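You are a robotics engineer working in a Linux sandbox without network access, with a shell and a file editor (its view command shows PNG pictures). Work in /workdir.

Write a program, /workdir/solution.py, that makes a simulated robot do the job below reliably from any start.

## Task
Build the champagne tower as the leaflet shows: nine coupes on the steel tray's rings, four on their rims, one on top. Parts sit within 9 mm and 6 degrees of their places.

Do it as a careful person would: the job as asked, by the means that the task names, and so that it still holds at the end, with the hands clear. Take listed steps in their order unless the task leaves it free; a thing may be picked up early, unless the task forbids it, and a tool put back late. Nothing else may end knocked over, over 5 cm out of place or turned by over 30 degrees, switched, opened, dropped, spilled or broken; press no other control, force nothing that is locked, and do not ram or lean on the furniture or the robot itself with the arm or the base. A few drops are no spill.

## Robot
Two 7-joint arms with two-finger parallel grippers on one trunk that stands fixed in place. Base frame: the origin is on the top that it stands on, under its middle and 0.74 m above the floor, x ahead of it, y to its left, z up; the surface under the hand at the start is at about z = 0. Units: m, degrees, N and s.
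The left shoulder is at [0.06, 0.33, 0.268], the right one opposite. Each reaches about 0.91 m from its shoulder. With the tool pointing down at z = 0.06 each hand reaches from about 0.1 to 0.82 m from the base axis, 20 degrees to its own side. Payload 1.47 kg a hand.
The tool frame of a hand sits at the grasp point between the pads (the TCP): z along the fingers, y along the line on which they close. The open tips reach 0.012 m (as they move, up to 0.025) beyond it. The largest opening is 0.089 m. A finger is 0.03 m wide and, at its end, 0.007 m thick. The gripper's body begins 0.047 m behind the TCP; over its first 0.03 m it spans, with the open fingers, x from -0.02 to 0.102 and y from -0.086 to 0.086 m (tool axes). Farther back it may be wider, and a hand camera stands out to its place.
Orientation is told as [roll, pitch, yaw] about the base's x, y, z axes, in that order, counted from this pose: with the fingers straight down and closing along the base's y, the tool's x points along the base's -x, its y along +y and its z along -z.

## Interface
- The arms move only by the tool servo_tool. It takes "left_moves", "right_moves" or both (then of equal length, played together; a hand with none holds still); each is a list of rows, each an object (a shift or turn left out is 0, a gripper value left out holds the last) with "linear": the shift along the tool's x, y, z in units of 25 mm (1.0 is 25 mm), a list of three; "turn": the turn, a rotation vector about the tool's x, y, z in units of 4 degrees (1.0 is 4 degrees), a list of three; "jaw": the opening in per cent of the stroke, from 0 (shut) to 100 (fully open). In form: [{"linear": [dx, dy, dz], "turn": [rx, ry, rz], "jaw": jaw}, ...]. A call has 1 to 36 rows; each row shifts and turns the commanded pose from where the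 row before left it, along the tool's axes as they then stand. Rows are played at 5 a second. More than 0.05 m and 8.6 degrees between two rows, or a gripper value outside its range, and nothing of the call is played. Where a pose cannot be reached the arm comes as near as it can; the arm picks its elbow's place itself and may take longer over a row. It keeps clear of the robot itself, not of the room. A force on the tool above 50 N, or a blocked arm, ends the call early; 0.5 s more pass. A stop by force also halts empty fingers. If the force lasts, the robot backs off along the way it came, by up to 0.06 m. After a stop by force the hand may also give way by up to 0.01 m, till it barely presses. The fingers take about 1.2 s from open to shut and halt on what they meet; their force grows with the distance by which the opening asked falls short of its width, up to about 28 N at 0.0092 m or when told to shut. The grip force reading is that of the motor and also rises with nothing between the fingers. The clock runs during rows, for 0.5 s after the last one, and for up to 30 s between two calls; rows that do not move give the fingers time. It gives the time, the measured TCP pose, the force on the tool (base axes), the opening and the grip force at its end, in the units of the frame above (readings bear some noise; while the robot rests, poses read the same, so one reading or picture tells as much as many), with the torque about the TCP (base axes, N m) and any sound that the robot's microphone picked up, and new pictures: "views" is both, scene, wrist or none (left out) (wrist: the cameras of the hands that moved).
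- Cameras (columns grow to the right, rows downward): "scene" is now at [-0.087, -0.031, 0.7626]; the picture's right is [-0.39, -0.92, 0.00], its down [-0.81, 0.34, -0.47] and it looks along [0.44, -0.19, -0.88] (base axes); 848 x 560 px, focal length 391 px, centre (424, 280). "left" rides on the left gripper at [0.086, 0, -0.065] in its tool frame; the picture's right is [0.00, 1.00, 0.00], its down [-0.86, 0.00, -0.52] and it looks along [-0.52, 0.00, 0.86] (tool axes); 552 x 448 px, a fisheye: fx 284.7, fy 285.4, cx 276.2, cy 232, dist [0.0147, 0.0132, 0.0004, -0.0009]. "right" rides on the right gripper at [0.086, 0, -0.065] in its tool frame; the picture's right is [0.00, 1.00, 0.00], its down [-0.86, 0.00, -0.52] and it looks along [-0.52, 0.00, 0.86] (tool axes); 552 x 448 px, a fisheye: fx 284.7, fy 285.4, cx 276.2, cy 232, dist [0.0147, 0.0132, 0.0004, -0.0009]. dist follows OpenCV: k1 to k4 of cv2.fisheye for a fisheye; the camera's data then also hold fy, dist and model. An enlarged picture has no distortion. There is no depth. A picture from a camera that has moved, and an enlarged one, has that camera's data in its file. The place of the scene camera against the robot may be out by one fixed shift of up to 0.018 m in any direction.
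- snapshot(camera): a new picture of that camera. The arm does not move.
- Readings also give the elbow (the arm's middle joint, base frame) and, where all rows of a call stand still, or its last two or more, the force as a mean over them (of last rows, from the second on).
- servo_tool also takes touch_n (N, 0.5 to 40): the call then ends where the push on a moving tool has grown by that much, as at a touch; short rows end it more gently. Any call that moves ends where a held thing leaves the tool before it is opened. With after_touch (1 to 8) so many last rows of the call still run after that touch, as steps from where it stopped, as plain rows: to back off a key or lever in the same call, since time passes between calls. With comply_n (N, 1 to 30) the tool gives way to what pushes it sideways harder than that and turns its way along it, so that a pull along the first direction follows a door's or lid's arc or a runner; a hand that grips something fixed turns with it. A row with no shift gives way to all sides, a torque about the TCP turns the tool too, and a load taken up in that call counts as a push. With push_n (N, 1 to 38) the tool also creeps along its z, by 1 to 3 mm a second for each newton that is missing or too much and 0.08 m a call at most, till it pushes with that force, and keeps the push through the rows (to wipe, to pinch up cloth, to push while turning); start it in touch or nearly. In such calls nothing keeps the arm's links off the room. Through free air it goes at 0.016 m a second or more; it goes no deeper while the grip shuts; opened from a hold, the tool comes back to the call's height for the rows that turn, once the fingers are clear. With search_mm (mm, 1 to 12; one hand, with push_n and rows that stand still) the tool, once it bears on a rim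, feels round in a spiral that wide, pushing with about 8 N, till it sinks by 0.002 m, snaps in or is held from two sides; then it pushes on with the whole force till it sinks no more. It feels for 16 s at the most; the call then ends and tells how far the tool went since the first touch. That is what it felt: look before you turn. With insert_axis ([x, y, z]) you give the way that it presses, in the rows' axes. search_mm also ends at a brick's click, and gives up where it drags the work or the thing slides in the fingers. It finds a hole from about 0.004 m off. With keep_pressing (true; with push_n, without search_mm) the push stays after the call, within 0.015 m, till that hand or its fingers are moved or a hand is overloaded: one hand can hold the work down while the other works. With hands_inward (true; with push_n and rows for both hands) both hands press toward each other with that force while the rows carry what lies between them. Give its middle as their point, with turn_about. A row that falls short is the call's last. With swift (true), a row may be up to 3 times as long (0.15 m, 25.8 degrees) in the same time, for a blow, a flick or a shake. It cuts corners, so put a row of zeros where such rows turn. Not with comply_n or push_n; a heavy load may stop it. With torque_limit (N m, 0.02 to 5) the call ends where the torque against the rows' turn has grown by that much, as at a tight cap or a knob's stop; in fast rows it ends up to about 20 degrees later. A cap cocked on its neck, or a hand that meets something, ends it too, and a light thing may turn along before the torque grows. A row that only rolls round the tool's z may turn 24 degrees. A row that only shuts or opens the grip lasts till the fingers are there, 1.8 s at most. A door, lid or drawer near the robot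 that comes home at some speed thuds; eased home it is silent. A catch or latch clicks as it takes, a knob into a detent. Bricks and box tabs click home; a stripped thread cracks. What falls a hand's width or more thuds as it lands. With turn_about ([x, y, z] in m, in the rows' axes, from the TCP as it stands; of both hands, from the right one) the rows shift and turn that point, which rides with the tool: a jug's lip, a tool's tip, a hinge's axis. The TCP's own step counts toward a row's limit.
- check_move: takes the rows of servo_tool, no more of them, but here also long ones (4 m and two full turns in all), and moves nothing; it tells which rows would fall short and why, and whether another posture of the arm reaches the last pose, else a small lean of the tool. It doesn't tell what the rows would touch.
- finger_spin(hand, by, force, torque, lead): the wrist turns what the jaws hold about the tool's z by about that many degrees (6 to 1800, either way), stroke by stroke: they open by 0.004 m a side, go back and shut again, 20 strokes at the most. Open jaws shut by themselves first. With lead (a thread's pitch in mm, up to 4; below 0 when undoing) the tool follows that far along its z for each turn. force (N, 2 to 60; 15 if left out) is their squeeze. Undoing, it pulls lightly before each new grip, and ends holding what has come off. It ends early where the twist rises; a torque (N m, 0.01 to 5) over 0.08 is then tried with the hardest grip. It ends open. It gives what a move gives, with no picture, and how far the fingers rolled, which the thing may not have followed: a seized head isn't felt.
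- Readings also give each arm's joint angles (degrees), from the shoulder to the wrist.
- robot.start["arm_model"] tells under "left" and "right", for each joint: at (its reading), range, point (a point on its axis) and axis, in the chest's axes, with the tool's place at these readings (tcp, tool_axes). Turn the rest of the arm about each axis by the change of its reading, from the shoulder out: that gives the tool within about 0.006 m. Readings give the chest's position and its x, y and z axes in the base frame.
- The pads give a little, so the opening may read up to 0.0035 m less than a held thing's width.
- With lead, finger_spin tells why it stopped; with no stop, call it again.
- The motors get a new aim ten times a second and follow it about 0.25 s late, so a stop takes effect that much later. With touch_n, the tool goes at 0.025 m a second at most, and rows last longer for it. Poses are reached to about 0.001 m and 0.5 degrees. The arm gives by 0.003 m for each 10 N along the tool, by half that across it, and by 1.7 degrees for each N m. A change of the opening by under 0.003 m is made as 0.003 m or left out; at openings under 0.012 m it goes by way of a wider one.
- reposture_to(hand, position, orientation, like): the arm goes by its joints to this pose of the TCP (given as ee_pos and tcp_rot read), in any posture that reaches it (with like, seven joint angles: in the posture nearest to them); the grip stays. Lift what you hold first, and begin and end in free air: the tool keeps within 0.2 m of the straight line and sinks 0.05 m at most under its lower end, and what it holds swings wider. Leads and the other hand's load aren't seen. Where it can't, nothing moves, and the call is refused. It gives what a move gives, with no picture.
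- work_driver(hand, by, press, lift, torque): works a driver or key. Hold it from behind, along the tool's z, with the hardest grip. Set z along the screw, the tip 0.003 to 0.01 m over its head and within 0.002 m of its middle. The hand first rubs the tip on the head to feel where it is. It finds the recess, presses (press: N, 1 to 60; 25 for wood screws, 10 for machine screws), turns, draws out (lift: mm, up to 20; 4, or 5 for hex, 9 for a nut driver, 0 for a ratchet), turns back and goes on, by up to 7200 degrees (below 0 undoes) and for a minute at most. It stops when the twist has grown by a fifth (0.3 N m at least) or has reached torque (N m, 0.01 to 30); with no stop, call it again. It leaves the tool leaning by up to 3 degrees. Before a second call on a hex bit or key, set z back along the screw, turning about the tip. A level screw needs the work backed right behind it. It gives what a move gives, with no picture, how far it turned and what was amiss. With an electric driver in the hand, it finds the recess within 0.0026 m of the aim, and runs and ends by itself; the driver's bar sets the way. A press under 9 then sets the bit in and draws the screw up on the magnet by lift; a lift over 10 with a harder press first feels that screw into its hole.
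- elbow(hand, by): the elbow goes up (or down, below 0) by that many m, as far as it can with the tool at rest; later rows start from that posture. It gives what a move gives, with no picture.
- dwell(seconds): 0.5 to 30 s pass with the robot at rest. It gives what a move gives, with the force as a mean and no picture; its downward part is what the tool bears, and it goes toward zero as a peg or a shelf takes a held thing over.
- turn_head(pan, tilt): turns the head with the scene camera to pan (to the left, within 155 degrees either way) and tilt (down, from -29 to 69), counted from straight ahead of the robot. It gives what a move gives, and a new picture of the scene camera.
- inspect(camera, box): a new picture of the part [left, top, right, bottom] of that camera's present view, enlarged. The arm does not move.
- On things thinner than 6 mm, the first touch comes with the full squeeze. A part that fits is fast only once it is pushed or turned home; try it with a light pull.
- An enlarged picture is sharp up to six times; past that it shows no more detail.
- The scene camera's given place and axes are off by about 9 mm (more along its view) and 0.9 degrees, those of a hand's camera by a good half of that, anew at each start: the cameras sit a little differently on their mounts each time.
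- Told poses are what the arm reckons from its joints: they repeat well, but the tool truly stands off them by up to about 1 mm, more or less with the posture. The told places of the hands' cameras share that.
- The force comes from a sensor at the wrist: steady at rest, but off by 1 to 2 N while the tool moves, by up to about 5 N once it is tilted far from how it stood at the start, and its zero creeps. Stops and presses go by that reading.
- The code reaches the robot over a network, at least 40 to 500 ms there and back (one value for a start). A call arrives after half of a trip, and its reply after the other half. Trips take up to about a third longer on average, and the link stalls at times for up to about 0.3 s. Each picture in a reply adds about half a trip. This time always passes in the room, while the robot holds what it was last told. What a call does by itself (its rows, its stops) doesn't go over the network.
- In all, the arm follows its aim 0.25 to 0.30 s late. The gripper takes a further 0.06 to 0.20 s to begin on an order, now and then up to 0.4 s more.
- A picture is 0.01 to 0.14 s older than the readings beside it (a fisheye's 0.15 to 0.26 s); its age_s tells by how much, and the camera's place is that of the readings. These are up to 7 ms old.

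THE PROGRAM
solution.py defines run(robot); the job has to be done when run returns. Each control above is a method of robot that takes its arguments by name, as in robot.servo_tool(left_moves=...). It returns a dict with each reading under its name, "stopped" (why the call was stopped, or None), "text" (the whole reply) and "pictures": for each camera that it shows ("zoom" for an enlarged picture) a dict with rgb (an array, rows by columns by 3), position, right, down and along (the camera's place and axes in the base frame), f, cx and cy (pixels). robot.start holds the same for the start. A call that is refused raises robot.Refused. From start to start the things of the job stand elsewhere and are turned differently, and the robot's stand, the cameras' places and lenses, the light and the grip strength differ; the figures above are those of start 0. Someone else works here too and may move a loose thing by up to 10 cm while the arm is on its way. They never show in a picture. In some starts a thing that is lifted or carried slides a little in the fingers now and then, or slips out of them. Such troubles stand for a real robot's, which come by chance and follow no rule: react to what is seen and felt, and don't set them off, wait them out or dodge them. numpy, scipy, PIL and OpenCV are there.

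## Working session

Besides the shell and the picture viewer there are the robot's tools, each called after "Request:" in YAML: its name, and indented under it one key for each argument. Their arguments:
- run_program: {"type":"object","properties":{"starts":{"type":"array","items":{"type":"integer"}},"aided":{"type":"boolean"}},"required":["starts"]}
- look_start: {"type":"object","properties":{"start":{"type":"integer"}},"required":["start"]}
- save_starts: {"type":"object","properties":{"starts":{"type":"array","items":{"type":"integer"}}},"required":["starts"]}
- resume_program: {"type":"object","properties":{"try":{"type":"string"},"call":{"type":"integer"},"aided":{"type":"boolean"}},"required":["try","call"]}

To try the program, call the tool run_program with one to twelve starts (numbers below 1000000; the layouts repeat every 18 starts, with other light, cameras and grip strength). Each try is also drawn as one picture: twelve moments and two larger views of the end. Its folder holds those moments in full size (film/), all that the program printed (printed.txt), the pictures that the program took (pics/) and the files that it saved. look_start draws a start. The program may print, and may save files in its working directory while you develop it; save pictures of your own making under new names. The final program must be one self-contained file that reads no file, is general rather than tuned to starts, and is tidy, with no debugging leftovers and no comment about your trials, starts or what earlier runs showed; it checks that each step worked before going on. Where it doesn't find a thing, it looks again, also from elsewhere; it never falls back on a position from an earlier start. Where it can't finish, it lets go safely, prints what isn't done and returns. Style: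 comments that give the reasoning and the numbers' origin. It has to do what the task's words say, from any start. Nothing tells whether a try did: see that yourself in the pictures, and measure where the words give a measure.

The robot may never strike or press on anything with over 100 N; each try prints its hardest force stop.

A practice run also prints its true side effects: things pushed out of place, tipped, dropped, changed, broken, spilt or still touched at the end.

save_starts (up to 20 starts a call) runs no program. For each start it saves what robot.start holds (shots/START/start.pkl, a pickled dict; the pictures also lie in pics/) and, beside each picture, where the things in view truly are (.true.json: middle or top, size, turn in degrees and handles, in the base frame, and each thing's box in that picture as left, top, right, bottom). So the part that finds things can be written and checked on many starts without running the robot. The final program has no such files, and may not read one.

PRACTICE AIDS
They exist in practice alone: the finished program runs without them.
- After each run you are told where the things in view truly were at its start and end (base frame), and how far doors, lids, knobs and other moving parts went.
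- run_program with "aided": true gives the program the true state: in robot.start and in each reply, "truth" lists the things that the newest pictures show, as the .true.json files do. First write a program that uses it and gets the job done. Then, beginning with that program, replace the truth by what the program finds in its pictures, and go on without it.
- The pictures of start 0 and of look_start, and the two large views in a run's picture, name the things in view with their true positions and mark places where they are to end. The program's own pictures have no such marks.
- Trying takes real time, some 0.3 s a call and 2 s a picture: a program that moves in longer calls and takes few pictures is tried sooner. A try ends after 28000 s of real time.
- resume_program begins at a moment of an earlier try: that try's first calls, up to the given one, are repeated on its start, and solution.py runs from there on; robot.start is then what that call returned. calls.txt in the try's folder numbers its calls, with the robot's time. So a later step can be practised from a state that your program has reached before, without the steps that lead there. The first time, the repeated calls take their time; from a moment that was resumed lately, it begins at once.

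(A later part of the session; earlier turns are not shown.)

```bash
    def pinching(self):
        return HELD_GAP[0] < self.gap < HELD_GAP[1]

    def pinch_stance(self, foot, bearing, side):
        """The stance that pinches a coupe at this bearing from its axis, on this side in y."""
        position = foot + np.r_[PINCH_RADIUS * unit(bearing), PINCH_HEIGHT]
        return self.stance_of(position, fingers_down(bearing - side * np.pi / 2))

    def holding_stance(self, foot, heading):
        """The stance that holds the coupe upright on foot, however it hangs in the fingers."""
        centre, axis = self.grip
        axes = fingers_down(heading)
        axes = righting(axes @ axis) @ axes
        return self.stance_of(foot + BAND_HEIGHT * UP - axes @ centre, axes)

    def held_foot(self):
        centre, axis = self.grip
        return self.position + self.axes @ (centre - BAND_HEIGHT * axis)


def at_height(stance, height):
    return np.r_[stance[:2], height, stance[3:]]


# ---------------------------------------------------------------------------------- the job

@dataclass(eq=False)
class Coupe:
    foot: np.ndarray    # the middle of its sole
    tier: int           # 0 on the bench or on the tray
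    doubt: float        # grows with the distance and slant from which it was measured


@dataclass
class Route:
    room: float         # the least room that the arm has on it
    hub: np.ndarray     # the stance at which the elbow swings first, if it has to
    postures: list      # the steps of that swing


@dataclass
class Job:
    arm: Arm
    coupe: Coupe
    goal: object        # one of PLACES, or a free spot on the bench as an array
    side: int           # the side of the tool, in its y, on which the coupe hangs
    take: float         # bearing of the pinch from the coupe's axis, where it is taken
    put: float          # and where it is put
    route: Route = None


class Builder:
    def __init__(self, robot):
        self.robot = robot
        self.left, self.right = Arm(robot, "left"), Arm(robot, "right")
        self.coupes = []
        self.tray = None
        self.parked = set()

    # ---- what is where

    def foot_of(self, goal):
        if isinstance(goal, np.ndarray):
            return goal
        tier, x, y = goal
        spot = self.tray[0] + self.tray[1] * PITCH * complex(x, y)
        return np.array([spot.real, spot.imag, MAT + tier * HEIGHT])

    def off_tray(self, point):
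        """How far a point lies outside the tray's edge; below 0 over the tray."""
        local = (complex(*point[:2]) - self.tray[0]) / self.tray[1]
        return max(abs(local.real), abs(local.imag)) - TRAY_HALF

    def covered(self, coupe):
        return any(other.tier > coupe.tier and apart(other.foot, coupe.foot) < 2 * RADIUS
                   for other in self.coupes)

    def occupant(self, place):
        for coupe in self.coupes:
            # One that already bears another is not taken out again for less than the 9 mm.
            limit = 0.008 if self.covered(coupe) else IN_PLACE
            if coupe.tier == place[0] and apart(coupe.foot, self.foot_of(place)) < limit:
                return coupe
        return None

    def open_places(self):
        return [place for place in PLACES if not self.occupant(place)]

    def notice(self, view, held=None):
        """Brings the list of coupes up to date, and returns those seen; held is left out."""
        seen = []
        for tier in range(min(3, 2 + max([coupe.tier for coupe in self.coupes], default=-1))):
            for band in view.find(MAT / 2 + tier * HEIGHT + BAND_HEIGHT, BAND_RADIUS):
                if tier and (self.tray is None or self.off_tray(band) > 0):
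                    continue
                if held is not None and np.linalg.norm(band - held) < RADIUS:
                    continue
                ray = band - view.position
                new = Coupe(band - BAND_HEIGHT * UP, tier, ray @ ray / -ray[2])
                # Two coupes can't stand closer than a bowl's width: any such entry is this one.
                old = sorted((c for c in self.coupes if c.tier == tier
                              and apart(c.foot, band) < 2 * RADIUS - 0.008),
                             key=lambda c: apart(c.foot, band))
                self.coupes = [c for c in self.coupes if c not in old[1:]]
                if not old:
                    self.coupes.append(new)
                elif new.doubt < max(old[0].doubt, 0.3) or apart(old[0].foot, band) > 0.006:
                    old[0].foot, old[0].doubt = new.foot, new.doubt
                seen.append(old[0] if old else new)
        if held is None:
            self.coupes = [c for c in self.coupes if c in seen or not self.gone(c, view)]
        return seen

    def gone(self, coupe, view):
        """Whether a view shows the coupe's place plainly, and no gold band there."""
        band = circle(coupe.foot + BAND_HEIGHT * UP, UP, BAND_RADIUS)
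        plain = view.sees(band).sum()
        return (plain > 50 and not self.covered(coupe)
                and apart(coupe.foot, view.position) < view.position[2] - band[0, 2]
                and view.trace(band, 3)[0].sum() < 0.6 * plain)

    def look(self, arm):
        view = arm.view()
        if not any(self.off_tray(coupe.foot) < 0 for coupe in self.coupes):
            self.recheck_tray(view.find(MAT, RING_RADIUS))
        return self.notice(view)

    def recheck_tray(self, rings):
        tray = fit_tray(rings)
        if tray and abs(tray[0] - self.tray[0]) + PITCH * abs(tray[1] - self.tray[1]) > IN_PLACE:
            self.tray = tray

    def survey(self, arm, further=0.0):
        """Looks over an arm's part of the bench, with the camera on three sides of the hand."""
        self.park(self.other(arm))
        # (distance, bearing, twist) in m and degrees; the left arm's part lies to its right.
        stops = ([(0.46, -20, 0), (0.42, -45, -80), (0.54, -62, 0), (0.42, -52, 80)]
                 if arm is self.left else
                 [(0.46, -62, 80), (0.48, -42, 0), (0.42, -42, -80), (0.38, -8, -80),
                  (0.38, 5, 0), (0.38, 20, 80)])
        views = []
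        for distance, bearing, twist in stops:
            stance = np.array([distance + further, np.radians(bearing), SURVEY_HEIGHT,
                               np.radians(twist), 0, 0])
            self.travel(arm, stance, look=True)
            views.append(arm.view())
        if arm.mount is None:
            arm.mount = calibrate(views)
        if arm.mount is None:
            return
        if arm is self.right:
            self.tray = fit_tray([ring for view in views for ring in view.find(MAT, RING_RADIUS)
                                  if apart(ring, view.position) < 0.25]) or self.tray
        for view in views:
            self.notice(view)

    # ---- finding a way

    def other(self, arm):
        return self.right if arm is self.left else self.left

    def crossing(self, arm, start, end, hang=TIPS):
        """The way between two stances, over all coupes; hang is what hangs below the TCP."""
        leg = np.linspace(start, end, 40)
        spots = arm.shoulder[:2] + leg[:, :1] * unit(leg[:, 1]).T
        tops = np.full(len(leg), MAT + HEIGHT)      # one may have been put anywhere on the bench
        for coupe in self.coupes:
            # The hand with its camera reaches 0.12 m out from the TCP.
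            near = np.linalg.norm(spots - coupe.foot[:2], axis=1) < RADIUS + 0.125
            tops[near] = np.maximum(tops[near], coupe.foot[2] + HEIGHT)
        ramps = tops - np.linalg.norm(spots[:, None] - spots, axis=2)   # climb at 45 degrees
        leg[:, 2] = np.maximum(leg[:, 2], ramps.max(1) + HEADROOM + hang)
        return [np.array([start, leg[0]]), leg]

    def obstacles(self, arm, but=None):
        """Balls round the rest of the robot, and the coupes' bowls as (x, y, top)."""
        other = self.other(arm)
        bowls = [coupe.foot + HEIGHT * UP for coupe in self.coupes if coupe is not but]
        return (np.vstack([HEAD_POST, *other.balls(other.joints)[:2]]),
                np.array(bowls).reshape(-1, 3))

    def room(self, arm, joints, obstacles, side=0):
        """The least gap between an arm in this posture and all else; side: of a held coupe."""
        robot, bowls = obstacles
        links, hand, position, axes = arm.balls(joints)
        moving = np.vstack([links[LIMBS], hand])
        wide = np.linalg.norm(moving[:, None, :2] - bowls[:, :2], axis=2) - RADIUS
        high = moving[:, 2:3] - bowls[:, 2]
        to_bowls = np.hypot(np.maximum(wide, 0), np.maximum(high, 0)) - moving[:, 3:]
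        if side:
            load = position + np.array([[0, side * PINCH_RADIUS, z] for z in (0.02, 0.1)]) @ axes.T
            hand = np.vstack([hand, np.c_[load, [RADIUS, RADIUS]]])
        # Joint stops count as well, 20 degrees as 4 cm. The elbow is straight at 23 degrees and
        # may fold nearly to its stop.
        slack = np.minimum(joints - arm.limits[:, 0], arm.limits[:, 1] - joints)
        slack[3] = min(joints[3] - np.radians(40), 3 * slack[3])
        return min(to_bowls.min(initial=1), 0.115 * slack.min(),
                   (moving[:, 0] - moving[:, 3]).min() - WALL_X,
                   (links[LIMBS, 2] - links[LIMBS, 3]).min() - LEAFLET_TOP,
                   ball_gap(np.vstack([links[LIMBS], hand]), robot), ball_gap(hand, links[COLUMN]))

    def rehearse(self, arm, joints, ways, obstacles, floor=0.0):
        """Follows (way, side) pairs in the model: the least room on them, and the last posture."""
        least = AMPLE
        for way, side in ways:
            for stance in np.vstack([arm.paces(leg, 0.04) for leg in way]):
                joints = arm.track(joints, stance)
                least = min(least, self.room(arm, joints, obstacles, side))
                if least < floor:
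                    return least, joints
        return least, joints

    def route(self, arm, to, then=(), but=None):
        """How to get to a stance in a posture that also suits the ways that follow, or None.

        The servo picks the elbow's place with no regard for the room. If its choice would come
        too near anything, the hand first goes out to the hub and the elbow is swung there."""
        def ways(start):
            return [(self.crossing(arm, start, to), 0), *then]

        obstacles = self.obstacles(arm, but)
        best = Route(self.rehearse(arm, arm.joints, ways(arm.stance), obstacles)[0], None, [])
        if best.room < AMPLE:
            hub = np.r_[max(arm.stance[0], HUB), arm.stance[1], max(arm.stance[2], LOOK_HEIGHT),
                        arm.stance[3], 0, 0]
            out = self.crossing(arm, arm.stance, hub)
            hub = out[-1][-1]
            first, joints = self.rehearse(arm, arm.joints, [(out, 0)], obstacles, floor=-1)
            onward, merit = ways(hub), best.room
            for sense in (1, -1) if first > 0 else ():
                postures = []
                for posture in [joints, *arm.swings(joints, hub, sense)]:
                    postures.append(posture)
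                    if self.room(arm, posture, obstacles) < SCANT:
                        break
                    price = 0.003 + 0.0005 * len(postures)  # a swing has to be worth its while
                    if merit + price >= AMPLE:
                        break
                    room = self.rehearse(arm, posture, onward, obstacles, merit + price)[0]
                    if room - price > merit:
                        best, merit = Route(room, hub, postures[1:]), room - price
        return best if best.room >= SCANT else None

    def travel(self, arm, to, route=None, **options):
        route = route or self.route(arm, to)
        if route is None:
            raise Setback(f"no clear way for the {self.name_of(arm)}")
        self.parked.discard(arm)
        if route.hub is not None:
            arm.follow(self.crossing(arm, arm.stance, route.hub))
            # In steps of 45 degrees or less the hand strays no more than a cm or two.
            for posture in route.postures[::-3][::-1]:
                arm.swing_to(posture)
        arm.follow(self.crossing(arm, arm.stance, to), **options)

    def name_of(self, arm):
        return arm.name + " arm"

    def park(self, arm):
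        """Takes an arm out to its own side, clear of the other's work and above the leaflet."""
        if arm not in self.parked:
            bearing = np.radians(35 if arm is self.left else -70)
            self.travel(arm, np.array([0.43, bearing, SURVEY_HEIGHT + 0.02, 0, 0, 0]))
            self.parked.add(arm)

    # ---- choosing the next move

    def finger_room(self, foot, bearing, but):
        """The gap between the open outer finger and the nearest other bowl."""
        corners = (foot[:2] + (PINCH_RADIUS + FINGER[:, :1]) * unit(bearing)
                   + FINGER[:, 1:] * unit(bearing + np.pi / 2))
        return min((np.linalg.norm(corners - coupe.foot[:2], axis=1).min() - RADIUS
                    for coupe in self.coupes
                    if coupe is not but and coupe.foot[2] > foot[2] - HEIGHT / 2), default=1)

    def pinches(self, arm, foot, side, but):
        """The better bearings for a pinch on a coupe at foot, as (cost, bearing), best first."""
        rated = []
        for bearing in np.radians(np.arange(0, 360, 15)):
            room = self.finger_room(foot, bearing, but)
            distance, _, _, twist, *_ = arm.pinch_stance(foot, bearing, side)
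            if room > 0.003 and 0.2 < distance < 0.69 and abs(twist) < np.radians(135):
                # Wanted: 2 cm beside the finger, an arm neither folded nor stretched, and a
                # wrist near the middle of its range.
                rated.append((200 * max(0, 0.02 - room) + 25 * max(0, 0.33 - distance)
                              + 25 * max(0, distance - 0.52) + 0.3 * twist ** 2, bearing))
        best = []
        for cost, bearing in sorted(rated):
            if all(abs(wrapped(bearing - other)) > 0.6 for _, other in best):
                best.append((cost, bearing))
        return best[:3]

    def overlook(self, arm, pinch):
        """The stance above a pinch from which the coupe and its neighbours are in view."""
        above = at_height(pinch, pinch[2] - PINCH_HEIGHT + LOOK_HEIGHT)
        return self.crossing(arm, above, above)[-1][-1]

    def plan(self, arm, coupe, goal):
        """The best job that takes this coupe to this goal with this arm, or None."""
        self.park(self.other(arm))
        foot = self.foot_of(goal)
        options = sorted((take_cost + put_cost, side, take, put) for side in (1, -1)
                         for take_cost, take in self.pinches(arm, coupe.foot, side, coupe)
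                         for put_cost, put in self.pinches(arm, foot, side, coupe))
        for _, side, take, put in options[:6]:
            start, end = arm.pinch_stance(coupe.foot, take, side), arm.pinch_stance(foot, put, side)
            above = self.overlook(arm, start)
            carry = self.crossing(arm, start, end, PINCH_HEIGHT)
            then = [([np.array([above, start])], 0),
                    ([*carry, np.array([carry[-1][-1], end])], side),
                    ([np.array([end, self.overlook(arm, end)])], 0)]
            route = self.route(arm, above, then, coupe)
            if route:
                return Job(arm, coupe, goal, side, take, put, route)
        return None

    def awkwardness(self, foot):
        """Above 0 where the right arm is cramped, stretched or has to pass the head's post."""
        distance = apart(foot, self.right.shoulder)
        return max(0.24 - distance, distance - 0.58, 0.18 - foot[0] if foot[1] > 0 else -1)

    def free_spots(self, coupe):
        """Bare spots on the bench that suit the right arm, the nearest to this coupe first."""
        spots = [np.array([x, y, 0]) for x in np.arange(0.2, 0.47, 0.02)
                 for y in np.arange(-0.1, 0.2, 0.02)]
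        return sorted((spot for spot in spots
                       if self.off_tray(spot) > 0.07 and self.awkwardness(spot) < -0.03
                       and all(apart(spot, other.foot) > 0.11
                               for other in self.coupes if other is not coupe)),
                      key=lambda spot: apart(spot, coupe.foot))

    def candidates(self):
        """(arm, coupe, goal) in the order in which they are worth trying."""
        wanting = self.open_places()
        # Tier by tier, as the leaflet goes. The row next to the right shoulder comes first,
        # while the finger still has free room on its far side.
        places = [place for place in wanting if place[0] == wanting[0][0]]
        settled = [self.occupant(place) for place in PLACES]
        loose = [c for c in self.coupes if c not in settled and not self.covered(c)]
        strays = [coupe for coupe in loose if self.off_tray(coupe.foot) < 0]
        benched = [coupe for coupe in loose if coupe not in strays]

        def free(coupe):
            return [place for place in places
                    if all(apart(other.foot, self.foot_of(place)) > 2 * RADIUS - 0.002
                           for other in self.coupes
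                           if other is not coupe and other.tier == place[0])]

        for coupe in sorted(strays, key=lambda c: -c.tier):
            for place in sorted(free(coupe), key=lambda p: apart(self.foot_of(p), coupe.foot))[:2]:
                yield self.right, coupe, place
        # The right arm stands at the tray. What is awkward for it goes first, with the left arm,
        # which just reaches the nearest rings.
        awkward = sorted((coupe for coupe in benched if self.awkwardness(coupe.foot) > 0
                          and apart(coupe.foot, self.left.shoulder) < 0.68),
                         key=lambda c: -self.awkwardness(c.foot))
        for coupe in awkward:
            for place in free(coupe):
                if place[0] == 0 and apart(self.foot_of(place), self.left.shoulder) < 0.655:
                    yield self.left, coupe, place
        # Those next to the tray go early, before the tower is high enough to be in the hand's way.
        for coupe in sorted(benched, key=lambda c: self.off_tray(c.foot)):
            for place in free(coupe)[:2]:
                yield self.right, coupe, place
        for coupe in awkward:
            for spot in self.free_spots(coupe)[:3]:
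                yield self.left, coupe, spot

    # ---- moving one coupe

    def pick(self, job):
        """Pinches the coupe and lifts it a little. It is looked at twice on the way down."""
        arm, coupe = job.arm, job.coupe
        planned = coupe.foot.copy()

        def confirmed_pinch():
            if coupe not in self.look(arm):
                self.coupes = [other for other in self.coupes if other is not coupe]
                raise Setback("a coupe is no longer where it was seen")
            if apart(coupe.foot, planned) > 0.015:
                raise Setback("a coupe has been moved")
            if self.finger_room(coupe.foot, job.take, coupe) < 0.002:
                raise Setback("another coupe is in the finger's way")
            return arm.pinch_stance(coupe.foot, job.take, job.side)

        pinch = arm.pinch_stance(coupe.foot, job.take, job.side)
        self.travel(arm, self.overlook(arm, pinch), job.route, look=True)
        pinch = confirmed_pinch()
        arm.go(at_height(pinch, pinch[2] + 0.03), look=True)    # the tips 14 mm above the rim
        pinch = confirmed_pinch()
        # 4 N is above the sensor's error in motion, and short rows make such a stop gentle.
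        arm.follow([np.array([arm.stance, at_height(pinch, pinch[2] + 0.025)]),
                    np.array([at_height(pinch, pinch[2] + 0.025), pinch])], step=0.004, touch=4)
        arm.play([{"jaw": 0}])
        if not arm.pinching():
            raise Setback("the fingers did not shut on a rim")
        self.coupes.remove(coupe)
        arm.grip = np.array([0, job.side * PINCH_RADIUS, PINCH_HEIGHT - BAND_HEIGHT]), -UP
        arm.rise(0.012, step=0.005, look=True)

    def inspect_grip(self, arm):
        """Measures the held coupe afresh. Returns the view and the other coupes seen in it."""
        for _ in range(2):
            if not arm.pinching():
                raise Setback("the coupe has slipped out of the fingers")
            view = arm.view()
            grip = view.find_held(arm.grip)
            if grip:
                arm.grip = grip
                return view, self.notice(view, held=arm.position + arm.axes @ grip[0])
            arm.rise(0.004, look=True)
        raise Setback("the coupe in the hand can't be made out")

    def firm(self, arm):
        """Whether the pads still have most of the upright wall, and the coupe hangs straight."""
        centre, axis = arm.grip
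        lowest = centre[2] - PINCH_HEIGHT + BAND_HEIGHT - centre[1] * axis[1] / -axis[2]
        return lowest < 0.005 and -axis[2] > np.cos(np.radians(6))

    def drift(self, goal, view, seen):
        """How far this view puts the goal's surroundings off their places on the tray.

        The arm's reckoning is out by up to 1 mm, differently in each posture; aiming at the
        goal as this view shows it takes that out."""
        if isinstance(goal, np.ndarray):
            return np.zeros(3)
        if goal[0] == 0:
            marks = view.find(MAT, RING_RADIUS)
            self.recheck_tray(marks)
        else:
            marks = [coupe.foot for coupe in seen if coupe.tier == goal[0] - 1]
        feet = [self.foot_of(place) for place in PLACES if place[0] == max(goal[0] - 1, 0)]
        offsets = [(mark - foot) * [1, 1, 0] for mark in marks for foot in feet
                   if apart(mark, foot) < IN_PLACE]
        return np.median(offsets, axis=0) if len(offsets) > 1 else np.zeros(3)

    def clear_of_neighbours(self, foot):
        """Shifts an aim by the little that keeps 3 mm between this bowl and the next ones."""
        aim = foot.copy()
        others = [c.foot for c in self.coupes if abs(c.foot[2] - foot[2]) < HEIGHT / 2]
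        for _ in range(20):
            for other in others:
                away = aim[:2] - other[:2]
                distance = np.linalg.norm(away)
                aim[:2] += 0.2 * away / distance * max(0, 2 * RADIUS + 0.003 - distance)
        if apart(aim, foot) > 0.005 or any(apart(aim, other) < 2 * RADIUS for other in others):
            raise Setback("another coupe stands in the way of this one's place")
        return aim

    def carry(self, arm, goal, heading):
        """Brings the held coupe above its goal, and returns where its foot is to stand."""
        for _ in range(3):
            planned = self.foot_of(goal)
            end = arm.holding_stance(planned, heading)
            arm.follow(self.crossing(arm, arm.stance, end, end[2] - planned[2]), look=True)
            drift = self.drift(goal, *self.inspect_grip(arm))
            if apart(self.foot_of(goal), planned) < IN_PLACE:
                return self.foot_of(goal) + drift
        raise Setback("the tray does not stay in one place")

    def lower(self, arm, foot, heading):
        """Lowers the held coupe in stages, each aimed anew, till its support bears it."""
        # At 45 mm the foot has passed the neighbours' rims and the bowl has not reached them.
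        for height, step in ((0.045, 0.005), (0.010, 0.004), (0.002, 0.0015)):
            if arm.held_foot()[2] < foot[2] + height + 0.003:
                continue
            aim = self.clear_of_neighbours(foot)
            end = arm.holding_stance(aim + height * UP, heading)
            above = at_height(end, max(arm.stance[2], end[2]))
            arm.follow([np.array([arm.stance, above]), np.array([above, end])], step=step,
                       touch=3.5, look=height > 0.005)
            if height > 0.005:
                self.inspect_grip(arm)
        # The coupe weighs 1.5 N and the wrist reads to 0.2 N at rest. The arm gives 0.3 mm a
        # newton, so after a step of 0.7 mm the foot presses with 2 N at most.
        hanging = arm.lift_force
        for _ in range(12):
            arm.play([{"linear": (-0.0007 * UP @ arm.axes / 0.025).tolist()}])
            if arm.lift_force > hanging + 0.8:
                return
        raise Setback("nothing bears the coupe where it should stand")

    def set_down(self, arm, foot, heading):
        for tries_left in (2, 1, 0):
            try:
                self.lower(arm, foot, heading)
                break
            except Setback:
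                if not tries_left or not arm.pinching():
                    raise
                arm.rise(0.015, step=0.005, look=True)
                self.inspect_grip(arm)
        standing = Coupe(arm.held_foot(), round(foot[2] / HEIGHT), np.inf)
        self.let_go(arm)
        self.coupes.append(standing)
        arm.go(self.overlook(arm, np.r_[arm.stance[:2], foot[2] + PINCH_HEIGHT, arm.stance[3], 0, 0]),
               look=True)
        if standing not in self.look(arm):
            self.coupes = [coupe for coupe in self.coupes if coupe is not standing]
            raise Setback("the coupe is not seen standing where it was put")

    def let_go(self, arm):
        """Opens the fingers and draws them straight up out of the bowl."""
        arm.grip = None
        arm.play([{"jaw": OPEN}])
        arm.rise(0.03, step=0.01)

    def move_coupe(self, job):
        arm, origin = job.arm, job.coupe.foot
        take, put = (bearing - job.side * np.pi / 2 for bearing in (job.take, job.put))
        try:
            self.pick(job)
            origin = job.coupe.foot
            self.inspect_grip(arm)
            if not self.firm(arm):
                raise Setback("the coupe has slid in the fingers")
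            self.set_down(arm, self.carry(arm, job.goal, put), put)
        except Setback as setback:
            print("Setback:", setback)
            if arm.grip is not None and arm.pinching():
                # Back to where it stood, which is known to be free and to bear it.
                if apart(arm.held_foot(), origin) > 0.02:
                    self.carry(arm, origin, take)
                self.set_down(arm, origin, take)
            else:
                self.withdraw(arm)

    def withdraw(self, arm):
        """Takes an empty hand up and looks at what it has left below."""
        if arm.gap < HELD_GAP[1]:
            self.let_go(arm)
        arm.grip = None
        above = np.r_[arm.stance[:2], max(arm.stance[2], LOOK_HEIGHT), arm.stance[3], 0, 0]
        arm.go(self.crossing(arm, above, above)[-1][-1], look=True)
        self.look(arm)

    # ---- the whole

    def prepare(self):
        for arm in (self.right, self.left):
            arm.go(at_height(arm.stance, SURVEY_HEIGHT + 0.02), jaw=OPEN)
        for further in (0.0, 0.05, -0.03):
            for arm in (self.left, self.right):
                self.survey(arm, further)
            if self.tray and self.left.mount is not None and len(self.coupes) >= len(PLACES):
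                return

    def build(self):
        self.prepare()
        searches = [0.06, 0.0, -0.03]
        for _ in range(4 * len(PLACES)):
            if not self.open_places():
                return
            job = next(filter(None, (self.plan(*choice) for choice in self.candidates())), None)
            if job:
                self.move_coupe(job)
            elif searches:
                further = searches.pop(0)
                for arm in (self.right, self.left):
                    self.survey(arm, further)
            else:
                return

    def finish(self):
        for arm in (self.right, self.left):
            self.park(arm)
        missing = self.open_places()
        print(f"Not done: {missing}" if missing else "The tower stands.")


def run(robot):
    builder = Builder(robot)
    builder.build()
    builder.finish()
E
cat > dev/debug.py <<'E'


# ======================= development wrapper (not part of the final program) =======================
import time as _time, traceback as _tb, pickle as _pk
_log=open('dbg.txt','w')
def _p(*a):
    print(*a,file=_log);_log.flush()
_out=print
def print(*a,**k):
    if k: return _out(*a,**k)
    _p('PRINT',*a);_out(*a)
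np.set_printoptions(precision=4,suppress=True,linewidth=200)
class _Proxy:
    def __init__(s,r): s._r=r;s.start=r.start;s.Refused=r.Refused;s.n=0;s.truth=r.start.get('truth');s.rec=[]
    def __getattr__(s,name):
        f=getattr(s._r,name)
        def call(**k):
            s.n+=1;r=f(**k)
            h='left' if ('left_moves' in k or k.get('hand')=='left' or k.get('camera')=='left') else 'right'
            extra=[x for x in r['text'].split('\n') if not x.startswith(('t:','left_','right_','chest','head','pictures'))]
            if h+'_ee_pos' in r:
                _p(f"#{s.n} {r['t']} {name[:5]} {h[0]} n={len(k.get(h+'_moves',[]))}",r[h+'_ee_pos'],r[h+'_tcp_rot'],'F',r[h+'_ft_force'],'gap',r[h+'_finger_gap'],[round(x) for x in r[h+'_joint angles']],'PIC' if r['pictures'] else '',*extra)
            if r['pictures'] and 'truth' in r: s.truth=r['truth']
            s.rec.append((s.n,name,h,{a:b for a,b in r.items() if a!='pictures'},{c:{a:b for a,b in p.items() if a!='rgb'} for c,p in r['pictures'].items()}))
            return r
        return call
def _near(px,foot):
    if not px.truth: return ''
    T=[t for t in px.truth if 'coupe' in t['name']]
    if not T: return ''
    t=min(T,key=lambda t:np.linalg.norm(np.array(t['centre'])-foot-[0,0,.0555]))
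    return f"true err {((foot+[0,0,.0555]-t['centre'])*1e3).round(1)} tilt {t['tilt']}"
def _wrap(cls,name,after):
    f=getattr(cls,name)
    def g(s,*a,**k):
        t=_time.process_time();r=f(s,*a,**k);after(s,r,_time.process_time()-t,*a);return r
    setattr(cls,name,g)
_wrap(Builder,'plan',lambda s,j,t,arm,c,g:_p('PLAN',arm.name,c.foot,g,f'{t:.1f}s',j and (j.side,round(np.degrees(j.take)),round(np.degrees(j.put)),round(j.route.room,3),j.route.hub is not None,len(j.route.postures))))
_wrap(Builder,'inspect_grip',lambda s,r,t,arm:_p('  GRIP',(arm.grip[0]*1e3).round(1),np.degrees(arm.grip[1][:2]).round(1),'foot',arm.held_foot(),_near(s.robot,arm.position+arm.axes@(arm.grip[0]-.0532*arm.grip[1])-[0,0,.0555]),'seen',len(r[1]),f'{t:.1f}s'))
_wrap(Builder,'drift',lambda s,r,t,*a:_p('  DRIFT',(r*1e3).round(1)))
_wrap(Builder,'look',lambda s,r,t,arm:_p('  LOOK seen',len(r),'known',len(s.coupes),*[(c.foot,_near(s.robot,c.foot)) for c in sorted(r,key=lambda c:apart(c.foot,arm.position))[:1]],f'{t:.1f}s'))
_wrap(Builder,'survey',lambda s,r,t,arm,*a:_p('SURVEY',arm.name,arm.mount,s.tray,len(s.coupes),f'{t:.1f}s\n',np.array([c.foot for c in s.coupes]).T))
_run=run
def run(robot):
    px=_Proxy(robot)
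    try: _run(px)
    except Exception:
        _p(_tb.format_exc());_out(_tb.format_exc()[-600:])
    _pk.dump(px.rec,open('rec.pkl','wb'))
E
cat > dev/mk.sh <<'E'
cd /workdir; cat dev/core.py dev/debug.py > solution.py; python3 -c "import ast;ast.parse(open('solution.py').read())"
E
cat > /tmp/t1.py <<'E'
import sys,time,json;sys.path.insert(0,'dev')
from core import *
from vis0 import load
np.set_printoptions(precision=4,suppress=True,linewidth=170)
def mk(f):
    p=load(f);A=np.array([p['right'],p['down'],p['along']]).T
    Ct=np.array([[0,1,0],[-.857,0,-.515],[-.515,0,.857]]).T
    R=A@Ct.T;return View(p,(p['position']-R@[.086,0,-.065],R),np.zeros(6))
V=[mk(f'runs/006_start0/pics/{n:03d}_right.png') for n in (8,9,11,12,14,15)]
t=time.time();m=calibrate(V);print(m,time.time()-t)
for v in V:
    t=time.time();c=v.find(MAT/2+BAND_HEIGHT,BAND_RADIUS);print(np.array(c).T,len(v.find(MAT,RING_RADIUS)),len(v.find(MAT/2+BAND_HEIGHT+HEIGHT,BAND_RADIUS)),time.time()-t)
print(fit_tray([r for v in V for r in v.find(MAT,RING_RADIUS)]))
for n in (19,21,27,29,35,37,43,45):
    v=mk(f'runs/006_start0/pics/{n:03d}_right.png');v.remount(m);t=time.time()
    g=v.find_held((np.array([0,.041,.011]),-UP));print(n,g[0]*1e3,np.degrees(g[1][:2]),time.time()-t)
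import pickle
for s in range(18):
    d=pickle.load(open(f'shots/{s}/start.pkl','rb'))
    for h in('left','right'):
        p=d['pictures'][h];print(p['f'],((p['position']-d[h+'_ee_pos'])*1e3).round(0),round(np.degrees(np.arcsin(p['along'][0]))),end=' | ')
    print()
E
python3 /tmp/t1.py
```

```text
[ 0.0024 -0.     -0.0053  0.0026 -0.0073 -0.0012] 3.9286048412323
[[ 0.212   0.3204  0.3343  0.3349  0.4602  0.4672]
 [-0.6757 -0.8137 -0.6492 -0.5318 -0.5283 -0.7053]
 [ 0.1094  0.1089  0.109   0.1095  0.1083  0.1085]] 3 0 0.28740429878234863
[[ 0.0597  0.1984  0.3339  0.4592  0.4615]
 [-0.1606 -0.5364 -0.5318 -0.5286 -0.0862]
 [ 0.1105  0.1102  0.11    0.109   0.1105]] 9 0 0.3158557415008545
[[ 0.0603  0.1993  0.2081  0.2127  0.3348  0.3338  0.3351  0.3354  0.4598  0.4627]
 [-0.1594 -0.535   0.0821 -0.6738 -0.5305  0.0365 -0.6472 -0.0681 -0.5284 -0.0827]
 [ 0.1104  0.1102  0.1101  0.1103  0.1098  0.1087  0.1104  0.1085  0.1086  0.108 ]] 9 0 0.4011545181274414
[[ 0.0606  0.3354  0.4621]
 [-0.1588 -0.0674 -0.0819]
 [ 0.1099  0.1058  0.1102]] 9 0 0.3069291114807129
[[ 0.061   0.2065  0.2261  0.3335  0.3352  0.4523  0.4628]
 [-0.1577  0.0848  0.2488  0.0377 -0.0675  0.1359 -0.0819]
 [ 0.1105  0.1093  0.1095  0.1087  0.109   0.1104  0.1091]] 6 0 0.3560824394226074
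[[ 0.0617  0.2071  0.2263  0.3335  0.3353  0.4528  0.463 ]
 [-0.1574  0.0852  0.2495  0.0379 -0.0675  0.1366 -0.0804]
 [ 0.1103  0.1102  0.1103  0.1092  0.1088  0.1082  0.1104]] 3 0 0.4513711929321289
(np.complex128(0.33461308824467484-0.29960978407300326j), np.complex128(0.9999968306591991-0.002517671852534853j))
19 [-0.1624 40.7208 14.5714] [ 0.6785 -0.9245] 0.09935379028320312
21 [ 0.1375 40.355  13.8815] [ 0.7763 -0.2274] 0.10138273239135742
27 [-0.2789 40.5422 10.4678] [ 0.2531 -0.9109] 0.0661163330078125
29 [-0.2273 40.4851 10.341 ] [ 0.2882 -0.7578] 0.06842041015625
35 [-0.3114 40.4415  8.7259] [ 0.0528 -0.765 ] 0.06344890594482422
37 [-0.1395 40.7277  9.738 ] [-0.1405  1.3393] 0.0733036994934082
43 [-0.1882 39.2988  6.1077] [ 0.1075 -0.0184] 0.0674889087677002
45 [-0.5771 41.4351 11.2619] [-0.0176  5.187 ] 0.06700730323791504
284.7 [-86.  -1.  65.] 31 | 284.7 [-86.   1.  65.] 31 | 
284.7 [-86.  -1.  65.] 31 | 284.7 [-86.   0.  65.] 31 | 
284.7 [-87.   0.  65.] 31 | 284.7 [-87.   0.  65.] 31 | 
284.7 [-87.  -1.  65.] 31 | 284.7 [-86.   0.  65.] 31 | 
284.7 [-87.  -1.  66.] 31 | 284.7 [-86.  -0.  65.] 31 | 
284.7 [-85.  -0.  65.] 31 | 284.7 [-87.  -0.  65.] 31 | 
284.7 [-87.  -1.  65.] 31 | 284.7 [-86.   0.  65.] 31 | 
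284.7 [-86.  -0.  65.] 31 | 284.7 [-87.   0.  65.] 31 | 
284.7 [-87.   1.  65.] 31 | 284.7 [-86.  -0.  65.] 31 | 
284.7 [-87.  -1.  65.] 31 | 284.7 [-86.   1.  65.] 31 | 
284.7 [-86.   1.  65.] 31 | 284.7 [-87.  -1.  65.] 31 | 
284.7 [-87.  -0.  65.] 31 | 284.7 [-81.   0.  57.] 31 | 
284.7 [-86.   1.  66.] 31 | 284.7 [-87.  -0.  65.] 31 | 
284.7 [-85.  -0.  66.] 31 | 284.7 [-87.   0.  65.] 31 | 
284.7 [-86.   0.  65.] 31 | 284.7 [-87.  -0.  64.] 31 | 
284.7 [-86.  -0.  66.] 31 | 284.7 [-87.   1.  65.] 31 | 
284.7 [-86.  -1.  65.] 31 | 284.7 [-86.   1.  65.] 31 | 
284.7 [-87.   1.  65.] 31 | 284.7 [-86.  -0.  65.] 31 | 
```

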